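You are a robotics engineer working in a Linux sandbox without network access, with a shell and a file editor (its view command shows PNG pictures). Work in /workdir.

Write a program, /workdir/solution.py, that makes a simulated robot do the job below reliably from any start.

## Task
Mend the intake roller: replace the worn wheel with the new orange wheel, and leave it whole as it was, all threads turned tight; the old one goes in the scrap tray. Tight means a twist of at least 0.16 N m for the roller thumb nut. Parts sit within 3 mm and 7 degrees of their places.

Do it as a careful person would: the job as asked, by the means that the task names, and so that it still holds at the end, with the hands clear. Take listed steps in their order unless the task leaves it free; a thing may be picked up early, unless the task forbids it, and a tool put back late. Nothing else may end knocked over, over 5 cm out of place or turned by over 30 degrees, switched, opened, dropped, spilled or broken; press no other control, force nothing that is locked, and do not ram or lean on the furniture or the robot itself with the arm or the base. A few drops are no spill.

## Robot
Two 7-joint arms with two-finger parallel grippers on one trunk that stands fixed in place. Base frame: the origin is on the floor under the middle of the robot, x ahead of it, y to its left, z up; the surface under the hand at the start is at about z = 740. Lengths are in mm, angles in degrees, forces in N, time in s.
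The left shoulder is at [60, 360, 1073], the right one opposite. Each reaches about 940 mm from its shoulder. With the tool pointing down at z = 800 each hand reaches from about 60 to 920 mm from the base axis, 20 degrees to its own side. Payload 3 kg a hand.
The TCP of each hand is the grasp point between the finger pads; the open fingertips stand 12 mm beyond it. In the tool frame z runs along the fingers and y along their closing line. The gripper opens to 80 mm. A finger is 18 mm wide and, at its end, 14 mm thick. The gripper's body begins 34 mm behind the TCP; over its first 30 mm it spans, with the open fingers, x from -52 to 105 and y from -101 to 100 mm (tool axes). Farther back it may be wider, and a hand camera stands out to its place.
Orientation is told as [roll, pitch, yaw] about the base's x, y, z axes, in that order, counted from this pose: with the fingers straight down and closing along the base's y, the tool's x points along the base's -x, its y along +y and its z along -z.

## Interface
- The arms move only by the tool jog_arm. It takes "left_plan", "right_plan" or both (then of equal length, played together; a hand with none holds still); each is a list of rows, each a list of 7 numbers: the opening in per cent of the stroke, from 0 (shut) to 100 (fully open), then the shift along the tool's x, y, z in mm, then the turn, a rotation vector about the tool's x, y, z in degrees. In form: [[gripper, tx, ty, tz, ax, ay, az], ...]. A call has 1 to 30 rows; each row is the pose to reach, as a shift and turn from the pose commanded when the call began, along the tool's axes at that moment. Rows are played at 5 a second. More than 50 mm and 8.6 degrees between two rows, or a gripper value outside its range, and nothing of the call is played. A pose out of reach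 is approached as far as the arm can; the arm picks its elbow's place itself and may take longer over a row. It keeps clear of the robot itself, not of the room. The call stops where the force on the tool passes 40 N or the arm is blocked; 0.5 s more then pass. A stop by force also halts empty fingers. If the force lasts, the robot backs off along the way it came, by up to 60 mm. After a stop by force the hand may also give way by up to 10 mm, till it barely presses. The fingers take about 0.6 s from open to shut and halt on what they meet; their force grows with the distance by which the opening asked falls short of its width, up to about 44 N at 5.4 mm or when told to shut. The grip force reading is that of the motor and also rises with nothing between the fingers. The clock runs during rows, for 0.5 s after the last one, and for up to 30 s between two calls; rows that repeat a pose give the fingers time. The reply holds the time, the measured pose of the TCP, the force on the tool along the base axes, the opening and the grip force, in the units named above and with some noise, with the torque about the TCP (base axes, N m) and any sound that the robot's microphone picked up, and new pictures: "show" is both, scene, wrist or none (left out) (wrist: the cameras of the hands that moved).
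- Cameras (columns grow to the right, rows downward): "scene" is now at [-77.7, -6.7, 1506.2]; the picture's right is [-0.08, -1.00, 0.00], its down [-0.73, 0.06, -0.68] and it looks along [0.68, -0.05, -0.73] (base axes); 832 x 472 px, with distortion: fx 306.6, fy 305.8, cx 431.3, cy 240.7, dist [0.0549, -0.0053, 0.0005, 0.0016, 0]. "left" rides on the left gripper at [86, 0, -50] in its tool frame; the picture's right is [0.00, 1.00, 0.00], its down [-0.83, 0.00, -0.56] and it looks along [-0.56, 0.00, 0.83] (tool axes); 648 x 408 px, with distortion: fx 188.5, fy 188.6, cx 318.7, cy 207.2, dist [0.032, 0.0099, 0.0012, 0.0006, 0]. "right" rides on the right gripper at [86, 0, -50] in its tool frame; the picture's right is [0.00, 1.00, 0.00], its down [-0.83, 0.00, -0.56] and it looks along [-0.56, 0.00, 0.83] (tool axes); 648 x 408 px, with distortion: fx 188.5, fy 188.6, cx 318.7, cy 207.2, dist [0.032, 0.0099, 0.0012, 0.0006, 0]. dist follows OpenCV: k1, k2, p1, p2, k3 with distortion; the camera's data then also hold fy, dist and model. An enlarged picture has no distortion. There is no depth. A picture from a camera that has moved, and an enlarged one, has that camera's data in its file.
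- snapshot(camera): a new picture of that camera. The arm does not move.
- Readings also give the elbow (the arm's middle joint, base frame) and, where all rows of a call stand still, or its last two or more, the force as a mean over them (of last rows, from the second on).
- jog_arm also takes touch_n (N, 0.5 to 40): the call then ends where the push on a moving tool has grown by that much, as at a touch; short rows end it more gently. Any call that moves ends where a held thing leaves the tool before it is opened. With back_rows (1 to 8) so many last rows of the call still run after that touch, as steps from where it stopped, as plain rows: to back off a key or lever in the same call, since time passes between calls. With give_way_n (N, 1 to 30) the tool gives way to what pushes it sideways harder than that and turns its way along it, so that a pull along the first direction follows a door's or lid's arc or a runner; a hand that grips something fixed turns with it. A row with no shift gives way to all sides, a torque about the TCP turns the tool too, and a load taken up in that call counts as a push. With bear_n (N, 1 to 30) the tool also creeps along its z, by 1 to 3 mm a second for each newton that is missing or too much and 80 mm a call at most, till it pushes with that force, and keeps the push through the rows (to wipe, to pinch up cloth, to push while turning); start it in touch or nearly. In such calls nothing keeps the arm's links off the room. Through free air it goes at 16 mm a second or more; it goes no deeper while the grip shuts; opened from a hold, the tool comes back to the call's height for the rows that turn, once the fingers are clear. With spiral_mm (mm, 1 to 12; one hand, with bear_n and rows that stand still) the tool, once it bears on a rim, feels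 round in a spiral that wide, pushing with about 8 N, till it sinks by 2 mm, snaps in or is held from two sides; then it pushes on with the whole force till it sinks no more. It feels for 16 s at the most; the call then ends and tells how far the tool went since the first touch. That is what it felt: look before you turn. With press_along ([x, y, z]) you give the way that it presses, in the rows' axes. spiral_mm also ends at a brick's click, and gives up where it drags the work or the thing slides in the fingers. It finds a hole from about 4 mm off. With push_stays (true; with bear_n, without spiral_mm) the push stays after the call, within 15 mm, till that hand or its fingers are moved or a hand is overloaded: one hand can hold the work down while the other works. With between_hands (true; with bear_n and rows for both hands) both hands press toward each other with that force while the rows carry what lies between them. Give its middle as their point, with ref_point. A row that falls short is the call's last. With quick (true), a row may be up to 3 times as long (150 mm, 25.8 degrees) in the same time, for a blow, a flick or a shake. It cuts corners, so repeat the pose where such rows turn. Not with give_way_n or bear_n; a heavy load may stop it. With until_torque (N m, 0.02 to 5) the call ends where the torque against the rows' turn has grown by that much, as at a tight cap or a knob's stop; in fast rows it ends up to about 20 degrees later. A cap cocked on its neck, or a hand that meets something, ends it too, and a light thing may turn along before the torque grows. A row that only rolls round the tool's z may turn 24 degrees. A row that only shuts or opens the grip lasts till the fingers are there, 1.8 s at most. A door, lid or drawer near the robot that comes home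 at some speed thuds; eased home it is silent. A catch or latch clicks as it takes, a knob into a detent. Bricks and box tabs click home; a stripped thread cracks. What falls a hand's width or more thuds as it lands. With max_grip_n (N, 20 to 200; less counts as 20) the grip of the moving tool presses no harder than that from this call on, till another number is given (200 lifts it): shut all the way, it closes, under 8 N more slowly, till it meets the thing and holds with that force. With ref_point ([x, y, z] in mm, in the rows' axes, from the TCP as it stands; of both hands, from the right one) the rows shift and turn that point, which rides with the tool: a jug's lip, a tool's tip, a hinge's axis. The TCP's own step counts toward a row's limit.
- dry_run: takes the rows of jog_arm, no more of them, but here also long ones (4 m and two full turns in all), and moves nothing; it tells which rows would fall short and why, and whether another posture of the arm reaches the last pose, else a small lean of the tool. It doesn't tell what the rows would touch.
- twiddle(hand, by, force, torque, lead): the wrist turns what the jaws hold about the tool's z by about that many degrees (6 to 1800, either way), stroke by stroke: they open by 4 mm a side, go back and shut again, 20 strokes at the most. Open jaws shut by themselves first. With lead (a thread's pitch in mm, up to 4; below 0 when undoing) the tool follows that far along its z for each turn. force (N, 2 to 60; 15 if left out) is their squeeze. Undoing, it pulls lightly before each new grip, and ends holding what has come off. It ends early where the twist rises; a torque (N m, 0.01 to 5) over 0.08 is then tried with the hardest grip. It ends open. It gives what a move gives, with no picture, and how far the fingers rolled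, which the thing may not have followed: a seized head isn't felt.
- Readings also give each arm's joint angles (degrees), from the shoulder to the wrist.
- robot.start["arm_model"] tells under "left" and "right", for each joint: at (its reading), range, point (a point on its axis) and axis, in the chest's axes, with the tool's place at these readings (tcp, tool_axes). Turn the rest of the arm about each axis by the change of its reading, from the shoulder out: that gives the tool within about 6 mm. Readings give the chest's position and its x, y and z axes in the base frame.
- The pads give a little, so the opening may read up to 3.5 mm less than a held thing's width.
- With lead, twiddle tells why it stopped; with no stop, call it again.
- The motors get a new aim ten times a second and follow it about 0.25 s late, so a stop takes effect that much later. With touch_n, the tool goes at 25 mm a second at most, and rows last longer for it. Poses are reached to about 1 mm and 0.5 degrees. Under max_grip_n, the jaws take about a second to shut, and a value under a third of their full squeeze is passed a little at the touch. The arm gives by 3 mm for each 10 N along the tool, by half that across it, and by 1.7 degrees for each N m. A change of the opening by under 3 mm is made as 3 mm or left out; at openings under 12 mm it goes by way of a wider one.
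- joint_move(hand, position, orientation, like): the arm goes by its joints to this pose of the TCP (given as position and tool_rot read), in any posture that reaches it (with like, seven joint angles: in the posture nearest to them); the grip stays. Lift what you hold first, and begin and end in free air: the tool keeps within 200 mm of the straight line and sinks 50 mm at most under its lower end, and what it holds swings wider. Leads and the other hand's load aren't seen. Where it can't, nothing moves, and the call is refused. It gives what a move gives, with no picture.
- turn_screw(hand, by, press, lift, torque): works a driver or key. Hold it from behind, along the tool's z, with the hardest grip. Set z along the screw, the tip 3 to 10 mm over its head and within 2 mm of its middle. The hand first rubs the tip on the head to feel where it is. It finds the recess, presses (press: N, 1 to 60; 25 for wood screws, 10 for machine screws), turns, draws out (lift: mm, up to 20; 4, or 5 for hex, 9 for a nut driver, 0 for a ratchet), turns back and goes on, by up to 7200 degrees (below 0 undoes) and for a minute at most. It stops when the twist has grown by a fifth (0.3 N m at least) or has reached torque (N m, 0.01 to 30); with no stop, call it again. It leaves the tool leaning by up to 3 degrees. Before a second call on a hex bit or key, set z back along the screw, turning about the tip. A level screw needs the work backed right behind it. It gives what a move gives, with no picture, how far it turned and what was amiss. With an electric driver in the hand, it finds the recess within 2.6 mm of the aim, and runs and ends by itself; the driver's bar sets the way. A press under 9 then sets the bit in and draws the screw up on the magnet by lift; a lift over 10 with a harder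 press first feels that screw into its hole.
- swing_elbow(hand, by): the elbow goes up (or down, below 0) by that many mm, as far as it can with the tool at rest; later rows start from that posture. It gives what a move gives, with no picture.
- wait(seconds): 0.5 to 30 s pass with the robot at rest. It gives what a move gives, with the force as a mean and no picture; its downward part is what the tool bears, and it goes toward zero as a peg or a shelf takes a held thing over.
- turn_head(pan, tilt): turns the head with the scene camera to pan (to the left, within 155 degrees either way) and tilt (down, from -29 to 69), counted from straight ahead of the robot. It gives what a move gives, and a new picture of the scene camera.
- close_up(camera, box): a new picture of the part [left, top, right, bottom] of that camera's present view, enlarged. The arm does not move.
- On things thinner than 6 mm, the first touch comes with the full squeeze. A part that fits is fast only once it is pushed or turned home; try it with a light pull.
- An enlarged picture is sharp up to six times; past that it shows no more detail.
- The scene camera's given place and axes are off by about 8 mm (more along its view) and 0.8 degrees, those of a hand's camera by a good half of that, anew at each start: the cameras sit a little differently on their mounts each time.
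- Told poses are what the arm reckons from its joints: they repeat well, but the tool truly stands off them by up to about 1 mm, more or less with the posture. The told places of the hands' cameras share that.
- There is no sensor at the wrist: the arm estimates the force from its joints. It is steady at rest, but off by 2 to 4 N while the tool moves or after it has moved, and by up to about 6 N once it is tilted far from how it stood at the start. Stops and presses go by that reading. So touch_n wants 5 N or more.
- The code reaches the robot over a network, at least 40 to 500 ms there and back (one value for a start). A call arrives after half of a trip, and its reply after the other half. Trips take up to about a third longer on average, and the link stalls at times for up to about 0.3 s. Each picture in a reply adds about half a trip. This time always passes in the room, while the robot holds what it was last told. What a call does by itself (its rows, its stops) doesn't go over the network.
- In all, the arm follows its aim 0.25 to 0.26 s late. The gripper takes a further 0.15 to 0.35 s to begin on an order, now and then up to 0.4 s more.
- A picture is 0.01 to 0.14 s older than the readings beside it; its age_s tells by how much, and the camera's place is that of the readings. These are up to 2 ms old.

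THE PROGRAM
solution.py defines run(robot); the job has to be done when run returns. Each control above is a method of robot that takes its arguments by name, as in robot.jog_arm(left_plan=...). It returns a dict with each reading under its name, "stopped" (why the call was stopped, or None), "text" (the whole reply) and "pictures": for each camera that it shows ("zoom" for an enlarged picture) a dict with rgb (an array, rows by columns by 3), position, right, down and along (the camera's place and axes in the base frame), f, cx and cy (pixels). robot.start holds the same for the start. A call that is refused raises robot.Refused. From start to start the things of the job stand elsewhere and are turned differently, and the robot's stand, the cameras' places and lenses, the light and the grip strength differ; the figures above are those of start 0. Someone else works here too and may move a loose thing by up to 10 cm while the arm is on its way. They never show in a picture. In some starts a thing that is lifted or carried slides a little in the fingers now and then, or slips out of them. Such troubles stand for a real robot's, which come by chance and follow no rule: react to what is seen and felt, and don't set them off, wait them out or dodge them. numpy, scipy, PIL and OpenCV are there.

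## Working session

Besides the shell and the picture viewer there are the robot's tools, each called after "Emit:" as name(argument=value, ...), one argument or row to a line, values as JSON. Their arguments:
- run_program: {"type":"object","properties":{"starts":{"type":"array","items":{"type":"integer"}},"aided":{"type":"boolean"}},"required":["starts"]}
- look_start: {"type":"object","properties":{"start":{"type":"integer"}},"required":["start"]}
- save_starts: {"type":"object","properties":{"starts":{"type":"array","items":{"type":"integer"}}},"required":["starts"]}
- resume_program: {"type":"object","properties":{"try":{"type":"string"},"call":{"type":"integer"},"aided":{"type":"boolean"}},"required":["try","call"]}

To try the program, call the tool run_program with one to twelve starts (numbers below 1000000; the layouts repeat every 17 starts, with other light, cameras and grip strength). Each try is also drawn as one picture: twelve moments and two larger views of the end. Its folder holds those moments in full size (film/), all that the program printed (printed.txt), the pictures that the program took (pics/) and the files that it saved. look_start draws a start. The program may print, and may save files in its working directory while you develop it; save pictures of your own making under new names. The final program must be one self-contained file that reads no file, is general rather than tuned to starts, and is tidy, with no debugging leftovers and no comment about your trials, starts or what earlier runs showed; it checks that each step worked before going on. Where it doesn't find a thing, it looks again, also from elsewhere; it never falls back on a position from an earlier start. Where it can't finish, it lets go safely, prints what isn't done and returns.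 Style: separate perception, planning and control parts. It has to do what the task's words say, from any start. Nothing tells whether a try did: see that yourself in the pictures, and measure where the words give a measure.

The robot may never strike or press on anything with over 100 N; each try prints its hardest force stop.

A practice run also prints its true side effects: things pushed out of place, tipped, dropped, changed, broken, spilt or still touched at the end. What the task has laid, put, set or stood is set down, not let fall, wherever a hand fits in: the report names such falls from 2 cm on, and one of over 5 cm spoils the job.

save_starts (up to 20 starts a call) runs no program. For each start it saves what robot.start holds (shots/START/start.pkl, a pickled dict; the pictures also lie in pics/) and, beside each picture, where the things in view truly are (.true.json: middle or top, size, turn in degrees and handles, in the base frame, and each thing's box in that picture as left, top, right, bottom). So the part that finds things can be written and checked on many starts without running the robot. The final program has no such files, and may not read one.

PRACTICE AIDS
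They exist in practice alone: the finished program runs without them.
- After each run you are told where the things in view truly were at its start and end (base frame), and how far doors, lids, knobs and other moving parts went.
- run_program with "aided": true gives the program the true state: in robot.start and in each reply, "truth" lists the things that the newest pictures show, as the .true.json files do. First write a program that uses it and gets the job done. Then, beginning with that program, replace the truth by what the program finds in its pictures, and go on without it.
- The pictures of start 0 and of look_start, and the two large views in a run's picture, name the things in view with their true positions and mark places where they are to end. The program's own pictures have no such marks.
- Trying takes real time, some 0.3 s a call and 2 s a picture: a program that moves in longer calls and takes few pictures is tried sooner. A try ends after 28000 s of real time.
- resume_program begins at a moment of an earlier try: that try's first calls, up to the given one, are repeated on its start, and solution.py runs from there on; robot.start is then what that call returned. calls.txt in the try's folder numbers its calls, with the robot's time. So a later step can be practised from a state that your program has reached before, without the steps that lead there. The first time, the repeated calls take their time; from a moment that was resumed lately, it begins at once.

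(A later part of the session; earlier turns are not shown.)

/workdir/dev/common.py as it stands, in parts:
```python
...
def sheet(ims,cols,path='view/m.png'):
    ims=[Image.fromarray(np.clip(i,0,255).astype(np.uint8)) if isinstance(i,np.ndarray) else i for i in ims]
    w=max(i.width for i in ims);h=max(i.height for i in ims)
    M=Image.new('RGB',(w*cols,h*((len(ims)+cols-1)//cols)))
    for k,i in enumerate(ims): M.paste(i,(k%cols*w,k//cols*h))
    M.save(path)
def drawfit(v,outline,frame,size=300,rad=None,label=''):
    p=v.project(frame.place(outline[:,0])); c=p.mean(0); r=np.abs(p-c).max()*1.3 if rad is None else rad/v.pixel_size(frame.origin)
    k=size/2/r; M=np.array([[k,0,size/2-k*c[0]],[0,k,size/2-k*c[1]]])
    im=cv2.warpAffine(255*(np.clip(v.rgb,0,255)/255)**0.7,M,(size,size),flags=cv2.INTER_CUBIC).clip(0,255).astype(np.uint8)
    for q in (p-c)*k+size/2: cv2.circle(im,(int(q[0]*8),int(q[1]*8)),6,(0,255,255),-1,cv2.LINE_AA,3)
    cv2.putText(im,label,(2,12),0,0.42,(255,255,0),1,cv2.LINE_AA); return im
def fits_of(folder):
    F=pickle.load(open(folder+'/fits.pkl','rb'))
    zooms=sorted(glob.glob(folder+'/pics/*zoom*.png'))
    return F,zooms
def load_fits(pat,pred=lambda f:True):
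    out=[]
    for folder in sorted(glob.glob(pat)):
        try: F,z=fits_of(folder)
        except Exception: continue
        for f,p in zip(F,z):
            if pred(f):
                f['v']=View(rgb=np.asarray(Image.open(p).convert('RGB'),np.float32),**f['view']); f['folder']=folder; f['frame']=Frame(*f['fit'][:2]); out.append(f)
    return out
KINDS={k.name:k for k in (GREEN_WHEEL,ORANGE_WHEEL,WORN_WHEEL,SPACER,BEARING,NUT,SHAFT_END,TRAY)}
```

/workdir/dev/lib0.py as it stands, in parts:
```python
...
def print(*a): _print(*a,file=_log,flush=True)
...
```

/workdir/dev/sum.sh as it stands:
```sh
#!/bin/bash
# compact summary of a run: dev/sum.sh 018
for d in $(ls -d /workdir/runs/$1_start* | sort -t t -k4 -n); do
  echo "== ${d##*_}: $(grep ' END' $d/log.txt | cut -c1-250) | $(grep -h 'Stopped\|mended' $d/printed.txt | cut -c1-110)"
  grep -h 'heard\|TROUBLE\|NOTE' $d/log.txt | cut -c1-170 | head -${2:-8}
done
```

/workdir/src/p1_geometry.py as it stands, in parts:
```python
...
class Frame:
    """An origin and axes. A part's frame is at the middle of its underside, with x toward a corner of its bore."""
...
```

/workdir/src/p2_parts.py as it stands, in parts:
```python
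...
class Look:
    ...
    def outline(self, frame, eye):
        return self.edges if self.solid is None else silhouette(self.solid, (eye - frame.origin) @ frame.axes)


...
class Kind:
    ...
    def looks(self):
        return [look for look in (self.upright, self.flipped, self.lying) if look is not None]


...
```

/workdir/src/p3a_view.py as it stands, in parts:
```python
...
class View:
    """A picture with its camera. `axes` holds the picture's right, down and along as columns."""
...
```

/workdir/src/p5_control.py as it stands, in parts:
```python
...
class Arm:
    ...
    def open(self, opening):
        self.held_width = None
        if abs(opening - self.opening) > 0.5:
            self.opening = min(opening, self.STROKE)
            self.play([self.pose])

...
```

Emit:
run_program(
  starts=[3,9],
  aided=true,
)

```text
start 3: the program ran to its end; ended at 585 s after 393 calls; force stops 0; side effects: none; picture: runs/025_start3/film.png
truly, at the start (base frame, mm): roller pulley middle [655.0, -130.0, 787.0], turned -90.0 degrees; roller spacer middle [655.0, -130.0, 807.0], turned -90.0 degrees; green wheel middle [655.0, -130.0, 826.0], turned -90.0 degrees; roller spacer middle [655.0, -130.0, 845.0], turned -90.0 degrees; orange wheel middle [679.0, -308.0, 746.0], turned -87.0 degrees; roller spacer middle [655.0, -130.0, 882.0], turned -90.0 degrees; green wheel middle [655.0, -130.0, 901.0], turned -90.0 degrees; roller spacer middle [655.0, -130.0, 920.0], turned -90.0 degrees; roller bearing middle [655.0, -130.0, 937.0], turned -90.0 degrees; roller thumb nut middle [655.0, -130.0, 950.0], turned -90.0 degrees; worn wheel middle [655.0, -130.0, 864.0], turned -90.0 degrees; rol scrap top [626.0, 61.0, 744.0], turned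 -97.0 degrees
truly, at the end (base frame, mm): roller pulley middle [655.0, -130.0, 787.0], turned -90.0 degrees; roller spacer middle [655.0, -130.0, 807.0], turned -90.0 degrees; green wheel middle [655.0, -130.0, 826.0], turned -90.0 degrees; orange wheel middle [655.0, -130.0, 863.0], turned -150.0 degrees; roller spacer middle [655.0, -130.0, 882.0], turned -91.0 degrees; green wheel middle [655.0, -130.0, 901.0], turned -90.0 degrees; roller spacer middle [655.0, -130.0, 920.0], turned -91.0 degrees; roller bearing middle [655.0, -130.0, 937.0], turned -89.0 degrees; roller thumb nut middle [655.0, -130.0, 950.0], turned 153.0 degrees; worn wheel middle [623.0, 62.0, 750.0], turned -91.0 degrees; rol scrap top [627.0, 59.0, 744.0], turned -97.0 degrees; scrap tray middle [627.0, 59.0, 754.0], turned -97.0 degrees; fuse pack middle [655.0, 175.0, 749.0], turned -4.0 degrees; shim tin middle [545.0, 175.0, 749.0], turned -102.0 degrees; green spares carton right side middle [600.0, 257.0, 741.0], turned to 0.0 degrees (shut 90.0, open 0.0); green spares carton right back ear middle [683.0, 257.0, 741.0], turned to 0.0 degrees (shut 90.0, open 0.0)
truly, parts that move: green spares carton right front ear turns from 90 (shut) to 0 (open) degrees: -0 at the start, -0 to -0 on the way, -0 at the end; green spares carton right side turns from 90 (shut) to 0 (open) degrees: 0 at the start, 0 to 0 on the way, 0 at the end; green spares carton right back ear turns from 90 (shut) to 0 (open) degrees: 0 at the start, 0 to 0 on the way, 0 at the end
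The roller is mended and the worn wheel is in the scrap tray.

start 9: the program ran to its end; ended at 26 s after 17 calls; force stops 0; side effects: none; picture: runs/025_start9/film.png
truly, at the start (base frame, mm): roller pulley middle [755.0, 20.0, 787.0], turned -90.0 degrees; roller spacer middle [755.0, 20.0, 807.0], turned -90.0 degrees; green wheel middle [755.0, 20.0, 826.0], turned -90.0 degrees; roller spacer middle [755.0, 20.0, 845.0], turned -90.0 degrees; orange wheel middle [852.0, 39.0, 746.0], turned -89.0 degrees; roller spacer middle [755.0, 20.0, 882.0], turned -90.0 degrees; green wheel middle [755.0, 20.0, 901.0], turned -90.0 degrees; roller spacer middle [755.0, 20.0, 920.0], turned -90.0 degrees; roller bearing middle [755.0, 20.0, 937.0], turned -90.0 degrees; roller thumb nut middle [755.0, 20.0, 950.0], turned -90.0 degrees; worn wheel middle [755.0, 20.0, 864.0], turned -90.0 degrees; rol scrap top [775.0, 189.0, 744.0], turned -54.0 degrees; orange breaker middle [593.0, -310.0, 764.0], turned 0.0 degrees; yellow breaker middle [633.0, -310.0, 764.0], turned 0.0 degrees; green breaker middle [673.0, -310.0, 764.0], turned 0.0 degrees; red terminal cap middle [615.0, -385.0, 750.0], turned -90.0 degrees
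truly, at the end (base frame, mm): roller pulley middle [755.0, 20.0, 787.0], turned -90.0 degrees; roller spacer middle [755.0, 20.0, 807.0], turned -90.0 degrees; green wheel middle [755.0, 20.0, 826.0], turned -90.0 degrees; roller spacer middle [755.0, 20.0, 845.0], turned -90.0 degrees; orange wheel middle [852.0, 39.0, 746.0], turned -89.0 degrees; roller spacer middle [755.0, 20.0, 882.0], turned -90.0 degrees; green wheel middle [755.0, 20.0, 901.0], turned -90.0 degrees; roller spacer middle [755.0, 20.0, 920.0], turned -90.0 degrees; roller bearing middle [755.0, 20.0, 937.0], turned -90.0 degrees; roller thumb nut middle [755.0, 20.0, 950.0], turned -90.0 degrees; worn wheel middle [755.0, 20.0, 864.0], turned -90.0 degrees; rol scrap top [775.0, 189.0, 744.0], turned -54.0 degrees
Stopped: the left arm has no clear way. Not done: find the roller; find the orange wheel; find the scrap tray; take off the thumb nut; take off the bearing; see how the shaft is turned; take off the spacer; take off the green wheel; take off the spacer; put the worn wheel in the scrap tray; put on the orange wheel; put on the spacer; put on the green wheel; put on the spacer; put on the bearing; screw the thumb nut on tight; see that the worn wheel is still in the tray.
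```

```bash
cd /workdir; head -30 runs/025_start9/log.txt | cut -c1-170; cat runs/025_start9/moves.txt | cut -c1-200 | head -8; dev/sum.sh 025 3; grep -v 'plan\|felt False' runs/025_start3/log.txt | sed -n '/STEP scrap/,$p' | cut -c1-150 | head -75
```

```text
[0] t=0 STEP survey
[2] t=6.2    TEXT left hand out of reach, approached as far as the arm can: row 9 (row 9: the arm is stretched; short by 24.0 mm and 0.0 degrees)
[2] t=6.2 TROUBLE the left arm did not get through: out of reach move <- measure_roller <- survey
[5] t=10.1    TEXT left hand out of reach, approached as far as the arm can: row 1 (row 1: the arm is stretched; short by 29.0 mm and 0.0 degrees)
[5] t=10.1 TROUBLE the left arm did not get through: out of reach move <- measure_roller <- survey
[8] t=13.9    TEXT left hand out of reach, approached as far as the arm can: row 1 (row 1: the arm is stretched; short by 29.0 mm and 0.0 degrees)
[8] t=13.9 TROUBLE the left arm did not get through: out of reach move <- measure_roller <- survey
[9] t=15.6    plan left viewpoint 0/67 inf
[9] t=15.6 TROUBLE the left arm has no clear way travel <- stand_by <- recover <- <module>
[12] t=19.5    TEXT left hand out of reach, approached as far as the arm can: row 1 (row 1: the arm is stretched; short by 29.0 mm and 0.0 degrees)
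[12] t=19.5 TROUBLE the left arm did not get through: out of reach move <- measure_roller <- survey
[15] t=23.4    TEXT left hand out of reach, approached as far as the arm can: row 1 (row 1: the arm is stretched; short by 29.0 mm and 0.0 degrees)
[15] t=23.4 TROUBLE the left arm did not get through: out of reach move <- measure_roller <- survey
[16] t=24.6    plan left viewpoint 0/67 inf
[16] t=24.6 TROUBLE the left arm has no clear way travel <- stand_by <- recover <- <module>
[16] t=24.6 TROUBLE the left arm has no clear way <module> <- _run_code <- _run_module_as_main
[16] t=24.6 STEP recover
[17] t=25.9 END
1 2.9 right 8 {} [329.9, -479.7, 1199.9] [0.1, 0.0, -30.1] F [-0.1, 1.4, -1.2] M [-0.03, -0.03, -0.07] o 79.9 0.0 [-7, -49, -11, 141, -8, 87, 16] False
2 6.2 left 17 {} [698.0, 65.8, 1240.5] [-0.1, -0.1, -0.1] F [0.8, 0.4, -1.5] M [0.0, 0.15, 0.13] o 79.9 0.1 [20, 42, 13, 30, -9, 107, 27] False
3 7.4 right 1 {} [329.9, -479.6, 1199.6] [0.0, 0.0, -30.0] F [-0.3, 0.9, -0.4] M [0.05, 0.03, 0.02] o 79.9 0.0 [-7, -49, -11, 141, -8, 87, 16] False
4 8.8 right 1 {} [329.9, -479.6, 1199.6] [0.0, 0.0, -30.0] F [-0.3, 1.0, -0.5] M [0.05, 0.05, 0.05] o 79.9 0.1 [-7, -49, -11, 141, -8, 87, 16] False
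5 10.1 left 9 {} [697.8, 66.1, 1240.6] [-0.1, -0.1, 0.0] F [0.8, 0.6, -1.3] M [-0.04, 0.17, 0.14] o 79.9 0.0 [20, 42, 13, 30, -9, 107, 27] False
6 11.3 right 1 {} [330.1, -480.9, 1200.8] [0.0, 0.0, -30.0] F [-0.3, 1.2, -0.5] M [-0.05, 0.03, -0.01] o 79.9 0.3 [-7, -49, -11, 140, -8, 87, 15] False
7 12.7 right 1 {} [330.1, -480.8, 1200.8] [0.0, 0.0, -30.0] F [-0.5, 1.2, -0.5] M [-0.05, 0.02, -0.01] o 79.9 0.1 [-7, -49, -11, 140, -8, 87, 15] False
8 13.9 left 9 {} [698.2, 64.7, 1239.5] [-0.1, -0.1, -0.1] F [0.4, 0.5, -0.9] M [0.08, 0.23, 0.22] o 79.9 0.1 [20, 43, 13, 29, -9, 108, 27] False
== start3: [393] t=584.2 END | The roller is mended and the worn wheel is in the scrap tray.
[242] t=359.3 TROUBLE the green wheel has moved pick_up <- fetch <- bring_to_stud <- put_on
== start9: [17] t=25.9 END | Stopped: the left arm has no clear way. Not done: find the roller; find the orange wheel; find the scrap tray;
[2] t=6.2 TROUBLE the left arm did not get through: out of reach move <- measure_roller <- survey
[5] t=10.1 TROUBLE the left arm did not get through: out of reach move <- measure_roller <- survey
[8] t=13.9 TROUBLE the left arm did not get through: out of reach move <- measure_roller <- survey
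[169] t=244.1 STEP scrap worn wheel
[172] t=248.0    identify scrap tray 0 [623.7  62.2 737.5] yaw -6.7 lean 0.0 share 0.68 err [-2.3  1.2  7.5] tilt None
[181] t=260.8    see_in_hand worn wheel 0 [ 655.1 -129.7  977.9] yaw -10.3 lean 0.8 share 0.85 err [ 0.  -0.8 -0.8] tilt 0
[181] t=260.8    hold shift 1.2 lean 1.0 raw [-2.8 -0.4  0.3]
[188] t=272.0    identify scrap tray 0 [624.7  58.7 744.4] yaw -6.9 lean 0.0 share 0.66 err [-2.3 -0.3 14.4] tilt None
[191] t=273.4    identify worn wheel 0 [624.5  62.1 742.9] yaw 28.7 lean 0.0 share 1.00 err [ 1.5  0.1 -0.8] tilt 0
[191] t=273.4 STEP put_on orange wheel
[194] t=278.1    identify orange wheel 0 [ 680.1 -308.4  738.6] yaw 33.0 lean 0.0 share 1.00 err [ 1.1 -0.4 -1. ] tilt 0
[194] t=278.1    pick right orange wheel [ 679.3 -308.   757.6  332.9   45.     0. ]
[196] t=282.6    identify orange wheel 0 [ 679.5 -308.9  738.9] yaw 33.0 lean 0.0 share 0.97 err [ 0.5 -0.9 -0.7] tilt 0
[204] t=294.6    see_in_hand orange wheel 0 [ 655.8 -130.5  978.2] yaw -29.8 lean 0.5 share 1.00 err [-0.3 -0.5 -0.5] tilt 0
[204] t=294.6    hold shift 1.0 lean 0.3 raw [-3.1 -0.3  0.6]
[207] t=299.0    felt True [-0.1 -0.2 86.3]
[211] t=310.6    TEXT the right tool went since the first touch: [-0.2, -0.1, -77.2]
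[212] t=311.7    felt True [0.1 0.  5.6]
[215] t=314.5    level_on_shaft orange wheel 0 [ 656.2 -130.3  856. ] yaw -29.6 lean 0.0 share 0.82 err [ 1.2 -0.3 -1.6] tilt 0
[215] t=314.5    level orange wheel 117.2
[215] t=314.5 STEP put_on spacer
[218] t=318.0    identify spacer 0 [ 497.1 -212.   745.6] yaw -9.9 lean 0.0 share 0.98 err [ 1.1 -1.   6.1] tilt 0
[218] t=318.0    pick right spacer [ 496.9 -210.9  757.6  280.2   45.     0. ]
[220] t=323.6    identify spacer 0 [ 496.8 -211.5  741.5] yaw -9.7 lean 0.0 share 0.88 err [ 0.8 -0.5  2. ] tilt 0
[227] t=333.7    see_in_hand spacer 0 [ 657.6 -131.5  979.1] yaw 30.3 lean 1.8 share 0.96 err [ 1.2 -0.4  1.6] tilt 0
[227] t=333.7    hold shift 0.2 lean 1.8 raw [-0.2 -0.4  0.9]
[229] t=337.1    felt True [-0.2  0.5 73.7]
[233] t=347.4    TEXT the right tool went since the first touch: [-0.5, 0.2, -68.0] | stopped in row 3 (right hand): it sank and bears again, or is he
[234] t=348.5    felt True [0.  0.  5.7]
[237] t=351.3    level_on_shaft spacer 0 [ 655.8 -130.6  873.3] yaw -30.2 lean 0.0 share 0.58 err [ 0.8 -0.6  3.8] tilt 0
[237] t=351.3    level spacer 129.9
[237] t=351.3 STEP put_on green wheel
[240] t=355.3    identify green wheel 0 [ 557.1 -330.9  738.6] yaw -9.6 lean 0.0 share 1.00 err [ 1.1 -0.9 -1. ] tilt 0
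[240] t=355.3    pick right green wheel [ 557.8 -330.3  757.6  219.8   45.     0. ]
[242] t=359.3    identify green wheel 0 [ 566.7 -339.8  741.1] yaw 8.0 lean 0.0 share 0.00 err [-47.3  29.2   1.4] tilt 0
[242] t=359.3    identify green wheel 1 [ 566.7 -339.8  741.1] yaw -52.0 lean 0.0 share 0.00 err [-47.3  29.2   1.4] tilt 0
[242] t=359.3    identify green wheel 2 [ 563.6 -340.3  740.9] yaw 60.0 lean 0.0 share 0.03 err [-50.4  28.7  20.3] tilt 0
[242] t=359.3 TROUBLE the green wheel has moved pick_up <- fetch <- bring_to_stud <- put_on
[247] t=365.5    identify green wheel 0 [ 554.7 -331.   741.1] yaw -48.0 lean 0.0 share 0.00 err [-76.3  50.    1.4] tilt 0
[247] t=365.5    identify green wheel 1 [ 547.5 -325.4  741.1] yaw 36.0 lean 0.0 share 0.00 err [-83.5  55.6   1.4] tilt 0
[247] t=365.5    identify green wheel 2 [ 547.5 -332.6  741.1] yaw -4.0 lean 0.0 share 0.00 err [-83.5  48.4  20.5] tilt 0
[248] t=365.5    identify green wheel 0 [ 631.6 -381.8  739.1] yaw -21.0 lean 0.0 share 1.00 err [ 0.6 -0.8 -0.6] tilt 0
[248] t=365.5    pick right green wheel [ 630.9 -380.6  757.6  279.9   45.     0. ]
[250] t=371.2    identify green wheel 0 [ 631.5 -380.7  739.2] yaw -21.1 lean 0.0 share 1.00 err [ 0.5  0.3 -0.5] tilt 0
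[257] t=382.9    see_in_hand green wheel 0 [ 655.6 -130.9  977.3] yaw 30.2 lean 1.0 share 0.95 err [ 0.5 -1.  -1.3] tilt 0
[257] t=382.9    hold shift 0.4 lean 1.0 raw [-3.1 -0.4  1.3]
[259] t=386.4    felt True [-0.   0.3 48.1]
[263] t=398.5    TEXT the right tool went since the first touch: [-0.3, -0.4, 0.2] | stopped in row 3 (right hand): it sank and bears again, or is hel
[264] t=399.7    felt True [0.  0.  5.3]
[267] t=402.1    level_on_shaft green wheel 0 [ 655.7 -130.8  893.7] yaw -9.9 lean 0.0 share 0.81 err [ 0.7 -0.8 -0.9] tilt 0
[267] t=402.1    level green wheel 154.9
[267] t=402.1 STEP put_on spacer
[270] t=404.3    identify spacer 0 [537.5 -51.2 744.7] yaw -27.7 lean 0.0 share 1.00 err [ 1.5 -0.2  5.2] tilt 0
[270] t=404.3    pick right spacer [536.4 -50.9 757.6 341.1  45.    0. ]
[272] t=408.6    identify spacer 0 [536.8 -51.5 741.3] yaw -27.5 lean 0.0 share 0.82 err [ 0.8 -0.5  1.8] tilt 0
[280] t=419.8    see_in_hand spacer 0 [ 655.7 -130.7  980.1] yaw -29.2 lean 0.9 share 0.81 err [ 0.5 -0.8  0.6] tilt 0
[280] t=419.8    hold shift 0.7 lean 0.6 raw [-0.6 -0.3 -0.3]
[284] t=425.3    felt True [ 0.3  0.7 35.9]
[288] t=432.6    TEXT the right tool went since the first touch: [-0.5, 0.0, -30.3] | stopped in row 3 (right hand): it sank and bears again, or is he
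[289] t=433.6    felt True [0.1 0.1 4.5]
[292] t=436.0    level_on_shaft spacer 0 [ 655.7 -130.7  909.4] yaw -31.9 lean 0.0 share 0.84 err [ 0.7 -0.7  1.9] tilt 0
[292] t=436.0    level spacer 167.6
[292] t=436.0 STEP put_on bearing
[295] t=439.0    identify bearing 0 [ 577.3 -231.   740.6] yaw 30.2 lean 0.0 share 1.00 err [1.3 0.  0. ] tilt 0
[295] t=439.0    pick right bearing [ 576.4 -230.6  757.6  337.5   45.     0. ]
[297] t=444.1    identify bearing 0 [ 576.9 -231.4  740.9] yaw 29.6 lean 0.0 share 1.00 err [ 0.9 -0.4  0.3] tilt 0
[305] t=455.2    see_in_hand bearing 0 [ 655.  -130.9  977.1] yaw 29.5 lean 0.3 share 0.99 err [ 0.  -0.9 -0.5] tilt 0
[305] t=455.2    hold shift 1.3 lean 0.4 raw [-2.8 -0.2  0. ]
[309] t=460.8    felt True [-0.4  0.6  5.3]
[312] t=462.9    level_on_shaft bearing 0 [ 656.  -130.8  933.9] yaw -29.3 lean 0.0 share 1.00 err [ 1.  -0.8  1.3] tilt 0
[312] t=462.9    level bearing 192.4
[312] t=462.9 STEP screw_on thumb nut
[315] t=465.4    identify thumb nut 0 [ 536.2 -130.2  742.5] yaw -0.0 lean 0.0 share 0.95 err [ 1.2 -0.2  2.5] tilt 0
[315] t=465.4    pick right thumb nut [ 535.9 -129.9  754.8  318.5    0.     0. ]
[317] t=468.4    identify thumb nut 0 [ 535.5 -130.8  740.8] yaw 0.0 lean 0.0 share 0.93 err [ 0.5 -0.8  0.8] tilt 0
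[325] t=481.9    see_in_hand thumb nut 0 [ 655.5 -132.6  981.5] yaw 84.1 lean 0.9 share 0.96 err [ 0.6 -0.7  0.5] tilt 0
[325] t=481.9    hold shift 0.6 lean 0.6 raw [-2.5 -0.4  0.8]
[327] t=484.7    felt True [0.4 1.7 3. ]
```

```bash
cd /workdir; python3 - <<'E'
p='/workdir/dev/common.py'; s=open(p).read()
a=s.index('def load_fits'); b=s.index('KINDS=')
s=s[:a]+'''def load_fits(pat,pred=lambda f:True):
    out=[]
    for folder in sorted(glob.glob(pat)):
        try: F,z=fits_of(folder)
        except Exception: continue
        for f in F:
            if pred(f):
                f['v']=View(rgb=np.asarray(Image.open(z[f['zoom']]).convert('RGB'),np.float32),**f['view']); f['folder']=folder; f['frame']=Frame(*f['fit'][:2]); f['K']=KINDS[f['kind']]; f['L']=f['K'].looks[f['look']]; out.append(f)
    return out
def show(fs,cols=4,size=330,rad=None): sheet([drawfit(f['v'],f['L'].outline(f['frame'],f['v'].position),f['frame'],size,rad,label=f"{f['folder'][5:]} {f['n']} {f['fit'][2]:.2f}") for f in fs],cols)
'''+s[b:]
open(p,'w').write(s)
E
python3 - <<'E'
exec(open('/workdir/dev/common.py').read())
import os; os.chdir('/workdir')
fs=load_fits('runs/025_start3',lambda f:f['kind']=='scrap tray'); show(fs,3,460); print([f['truth'] for f in fs][:1])
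E
```

```text
[{'name': 'rol scrap', 'top': [626.0, 61.0, 744.0], 'size': [104.0, 104.0], 'yaw': -97.0}]
```

View /workdir/view/m.png

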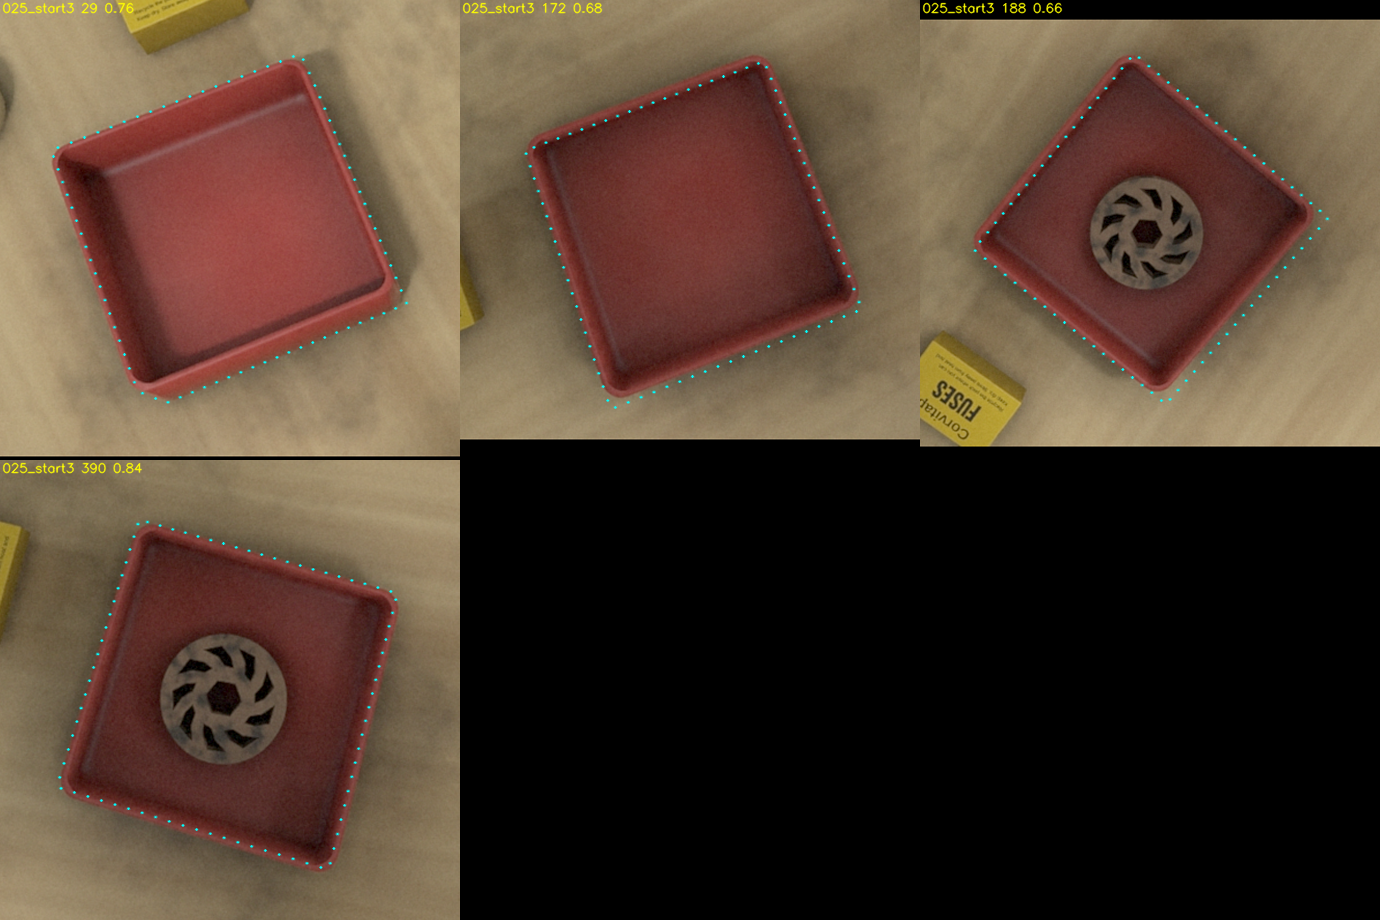

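```bash
cd /workdir && ls src dev && wc -l src/* && cat src/p0_head* src/p1_geometry* src/p2_parts*
```

```text
dev:
cal14.pkl
cam0.py
col.py
common.py
ctl_v0.py
e1.py
e10.py
e11.py
e12.py
e13.py
e14.py
e15.py
e2.py
e3.py
e4.py
e5.py
e6.py
e7.py
e8.py
e9.py
fitctl.py
harness.py
kin0.py
lib0.py
shape.py
sum.sh
t_cal.py
t_cal2.py
t_l2.py
t_looks.py
t_map.py
t_plan.py
t_plan2.py

src:
p0_head.py
p1_geometry.py
p2_parts.py
p3a_view.py
p3b_fit.py
p3c_find.py
p4_plan.py
p5_control.py
p6_job.py
   16 src/p0_head.py
  102 src/p1_geometry.py
  146 src/p2_parts.py
   92 src/p3a_view.py
  115 src/p3b_fit.py
   76 src/p3c_find.py
  441 src/p4_plan.py
  142 src/p5_control.py
  651 src/p6_job.py
 1781 total
"""Mend the intake roller: strip the shaft down to the worn wheel, swap it, rebuild.

The thumb nut is worked from above. Every other part is held by its rim with the
hand leaning 45 degrees: the shaft then passes between the gripper's body and its
camera, and the same hold still reaches the bench.

Units: mm, degrees, N, N m. Places are in the base frame unless said otherwise.
"""
from contextlib import suppress
from dataclasses import dataclass, replace

import cv2
import numpy as np
from scipy import ndimage, optimize
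from scipy.spatial import ConvexHull
from scipy.spatial.transform import Rotation


# ---------------------------------------------------------------- geometry

UP = np.array([0.0, 0.0, 1.0])
FINGERS_DOWN = np.diag([1.0, -1.0, -1.0])


class Trouble(Exception):
    """A step did not work."""


def wrap(angle, period=360.0):
    return (angle + period / 2) % period - period / 2


def unit(vectors):
    return vectors / (np.linalg.norm(vectors, axis=-1, keepdims=True) + 1e-9)


def direction(heading):
    angle = np.radians(heading)
    return np.stack([np.cos(angle), np.sin(angle), np.zeros_like(angle)], -1)


def level_distance(a, b):
    return np.linalg.norm(a[..., :2] - b[..., :2], axis=-1)


def pose_at(position, heading, tilt, bank=0.0):
    """Poses of the TCP are arrays [x, y, z, heading, tilt, bank], one or many.

    The camera's side of the hand faces `heading`, the fingers lean that way by `tilt`, and
    `bank` slants their closing line. Headings are not wrapped, so they tell the way to turn.
    """
    return np.stack(np.broadcast_arrays(*np.moveaxis(position, -1, 0), heading, tilt, bank), -1).astype(float)


def tool_axes(pose):
    angles = np.stack([pose[..., 3], pose[..., 5], -pose[..., 4]], -1)
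    turn = Rotation.from_euler("ZXY", angles.reshape(-1, 3), degrees=True).as_matrix()
    return (turn @ FINGERS_DOWN).reshape(*pose.shape[:-1], 3, 3)


def pose_from(position, axes, near_heading):
    heading, bank, pitch = Rotation.from_matrix(axes @ FINGERS_DOWN).as_euler("ZXY", degrees=True)
    return pose_at(position, near_heading + wrap(heading - near_heading), -pitch, bank)


def shifted(pose, by=(0.0, 0.0, 0.0), turn=0.0):
    return pose + pose_at(np.asarray(by, float), turn, 0.0)


def at_height(place, z):
    place = np.array(place, float)
    place[..., 2] = z
    return place


def steps_between(start, goal, step, turn=8.0):
    """Evenly spaced poses after `start` up to `goal`; many pairs share one count."""
    way = goal - start
    slant = np.sin(np.radians(max(np.abs(start[..., 5]).max(), np.abs(goal[..., 5]).max())))
    angle = np.sqrt(np.square(way[..., 3:]).sum(-1) + 2 * slant * np.abs(way[..., 3] * way[..., 4])).max()
    count = max(1, int(np.ceil(max(np.linalg.norm(way[..., :3], axis=-1).max() / step, angle / turn))))
    return [start + way * k / count for k in range(1, count + 1)]


@dataclass(frozen=True)
class Frame:
    """An origin and axes. A part's frame is at the middle of its underside, with x toward a corner of its bore."""
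    origin: np.ndarray
    axes: np.ndarray

    @classmethod
    def upright(cls, origin, yaw=0.0):
        return cls(np.array(origin, float), Rotation.from_euler("z", yaw, degrees=True).as_matrix())

    @classmethod
    def of_tool(cls, pose):
        return cls(pose[:3], tool_axes(pose))

    @property
    def yaw(self):
        return float(np.degrees(np.arctan2(self.axes[1, 0] - self.axes[0, 1], self.axes[0, 0] + self.axes[1, 1])))

    @property
    def lean(self):
        return float(np.degrees(np.arccos(np.clip(self.axes[2, 2], -1, 1))))

    def place(self, points):
        return self.origin + points @ self.axes.T

    def moved(self, change):
        """Shifted by change[:3] and turned about its origin by the rotation vector change[3:]."""
        return Frame(self.origin + change[:3], Rotation.from_rotvec(change[3:], degrees=True).as_matrix() @ self.axes)

    def carrying(self, inner):
        return Frame(self.place(inner.origin), self.axes @ inner.axes)

    def seen_from(self, outer):
        return Frame((self.origin - outer.origin) @ outer.axes, outer.axes.T @ self.axes)


# ---------------------------------------------------------------- the parts

def circle(radius, z, count=48):
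    """Outlines are arrays of edge points, each with the edge's direction. The part's face lies to its left."""
    angles = np.arange(count) * 360.0 / count
    return np.stack([radius * direction(angles) + z * UP, direction(angles + 90)], 1)


def polygon(radii, angles, z, shares):
    corners = np.reshape(radii, (-1, 1)) * direction(np.asarray(angles, float)) + z * UP
    sides = np.roll(corners, -1, 0) - corners
    return np.concatenate([np.stack([corners + share * sides, unit(sides)], 1) for share in shares])


def hole(outline):
    return outline * np.array([[1], [-1]])


def mirrored(outline):
    return outline * np.array([[1, -1, 1], [-1, 1, 1]])


def hexagon(across_flats, z):
    return polygon(across_flats / np.sqrt(3), np.arange(6) * 60, z, np.linspace(0.15, 0.85, 8))


def silhouette(solid, eye, count=80):
    """The outline of a convex body, given by points of its surface, as an eye sees it."""
    rays, sight = solid - eye, unit(solid.mean(0) - eye)
    right = unit(np.cross(sight, [1.0, 0.0, 0.1]))
    flat = np.stack([rays @ right, rays @ np.cross(right, sight)], 1) / (rays @ sight)[:, None]
    starts = ConvexHull(flat).vertices
    ends = np.roll(starts, -1)
    length = np.append(0.0, np.linalg.norm(flat[ends] - flat[starts], axis=1).cumsum())
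    place = np.interp((np.arange(count) + 0.5) * length[-1] / count, length, np.arange(len(length)))
    side = place.astype(int)
    ways = solid[ends[side]] - solid[starts[side]]
    return np.stack([solid[starts[side]] + (place - side)[:, None] * ways, unit(ways)], 1)


@dataclass(frozen=True, eq=False)
class Look:
    """How a thing appears from above when it rests one way up: by the edges of its top, or by its silhouette."""
    radius: float
    height: float
    period: float       # it looks the same after this turn; 0 if it is round
    edges: np.ndarray = None
    solid: np.ndarray = None

    @property
    def inset(self):
        """How far inside an edge the thing's own colour shows; a silhouette's rim mirrors the bench."""
        return 0.0 if self.solid is None else 4.0

    def outline(self, frame, eye):
        return self.edges if self.solid is None else silhouette(self.solid, (eye - frame.origin) @ frame.axes)


def standing(radius, height, period, *outlines):
    return Look(radius, height, period, edges=np.concatenate(outlines))


def on_its_side(radius, length):
    """A cylinder that lies along x."""
    ends = np.concatenate([circle(radius, z, 36)[:, 0] for z in (-length / 2, length / 2)])
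    return Look(float(np.hypot(radius, length / 2)), 2 * radius, 180, solid=ends[:, [2, 0, 1]] + radius * UP)


@dataclass(frozen=True, eq=False)
class Kind:
    name: str
    colour: tuple           # redness and blueness against the bench's wood
    shade: tuple            # least and most brightness against the wood
    upright: Look
    flipped: Look = None
    lying: Look = None
    tilt: float = 45.0      # how the hand leans to hold it at the shaft

    @property
    def radius(self):
        return self.upright.radius

    @property
    def height(self):
        return self.upright.height

    @property
    def looks(self):
        return [look for look in (self.upright, self.flipped, self.lying) if look is not None]


def wheel_looks():
    radii, angles = [12.65, 16.7, 21.0, 21.0, 16.7, 12.65], np.array([0.7, 10.7, 21.2, 42.2, 30.0, 18.2])
    windows = [hole(polygon(radii, angles + 40 * k, 12.7, (0.35, 0.65))) for k in range(9)]
    upright = standing(25.4, 12.7, 120, circle(25.4, 12.7, 72), hole(hexagon(13.1, 12.7)), *windows)
    return upright, replace(upright, edges=mirrored(upright.edges)), on_its_side(25.4, 12.7)


def bearing_looks():
    rings = hole(circle(11.85, 8.8)), circle(8.95, 8.8), hole(hexagon(13.1, 8.8))
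    return (standing(15.55, 8.8, 60, circle(15.55, 8.8), *rings),
            standing(15.55, 8.8, 60, circle(14.3, 8.8), *rings), on_its_side(15.0, 8.8))


def nut_looks():
    bore = hole(circle(4.1, 14.0))
    return (standing(12.85, 14.0, 0, circle(12.55, 14.0, 100), bore),
            standing(12.85, 14.0, 0, circle(12.55, 9.5, 100), bore), on_its_side(12.85, 9.5))


BLUE, GREY = (-0.36, 0.42), (-0.17, 0.37)
GREEN_WHEEL = Kind("green wheel", (-0.78, -0.25), (-1.6, 0.5), *wheel_looks())
ORANGE_WHEEL = Kind("orange wheel", (0.53, -0.35), (-1.2, 0.7), *wheel_looks())
WORN_WHEEL = Kind("worn wheel", (0.15, 0.08), (-1.4, 0.3), *wheel_looks())
BEARING = Kind("bearing", (-0.15, 0.33), (-1.0, 1.0), *bearing_looks())
NUT = Kind("thumb nut", (0.1, -0.82), (-1.3, 0.7), *nut_looks(), tilt=0.0)
SPACER = Kind("spacer", (-0.2, 0.42), (-3.0, -0.6), standing(10.3, 25.0, 60, circle(10.3, 25.0), hole(hexagon(13.1, 25.0))),
              lying=on_its_side(10.3, 25.0))
SHAFT_END = Kind("shaft", (-0.15, 0.33), (-1.2, 1.0), standing(7.3, 0.0, 60, hexagon(12.6, 0.0)))
TRAY = Kind("scrap tray", (0.74, 0.26), (-1.5, 0.6),
            Look(54.0, 28.0, 90, solid=np.array([(x, y, z) for x in (-54, 54) for y in (-54, 54) for z in (0, 28)], float)))

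# From the bottom up: each part that is handled, and how high its underside sits above the bench.
STACK = ((WORN_WHEEL, 117.2), (SPACER, 129.9), (GREEN_WHEEL, 154.9), (SPACER, 167.6), (BEARING, 192.4), (NUT, 203.2))
HEX_TOP, STUD_TOP = 198.5, 216.5
PITCH = 1.25
BENCH_HEIGHT = 740.0    # roughly; it is measured at the roller
TRAY_FLOOR = 4.0


def hand_balls(opening, side=1):
    """The hand as balls [x, y, z, radius] in tool axes: the fingers, the body, and the camera with the wrist.

    The wrist has a handle on one side: `side` is 1 for the left arm and -1 for its mirror image, the right.
    """
    fingers = [(x, way * (opening / 2 + y), z, radius) for way in (-1, 1)
               for x, y, z, radius in ((-3, 7, 5, 8), (3, 7, 5, 8), (0, 8, -9, 11), (0, 17, -24, 12))]
    body = [(x, y, z, 11) for z, half in ((-44, 10), (-67, 15), (-90, 20)) for x in (-half, half) for y in range(-91, 92, 26)]
    rest = [(-41, y, z, 12) for y in (-10, 10) for z in (-52, -68)]
    rest += [(x, y, -60, 19) for x in (80, 92) for y in (-8, 8)] + [(50, 0, -76, 14)]
    rest += [(x, side * y, -128, radius) for y, radius in ((40, 32), (72, 26)) for x in (-14, 14)]
    rest += [(0, -side * y, -104, 16) for y in (65, 90)]
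    rest += [(0, 0, -135, 48), (0, 0, -170, 56), (0, 0, -207, 62), (0, 0, -245, 58)]
    return np.array(fingers, float), np.array(body, float), np.array(rest, float)
```

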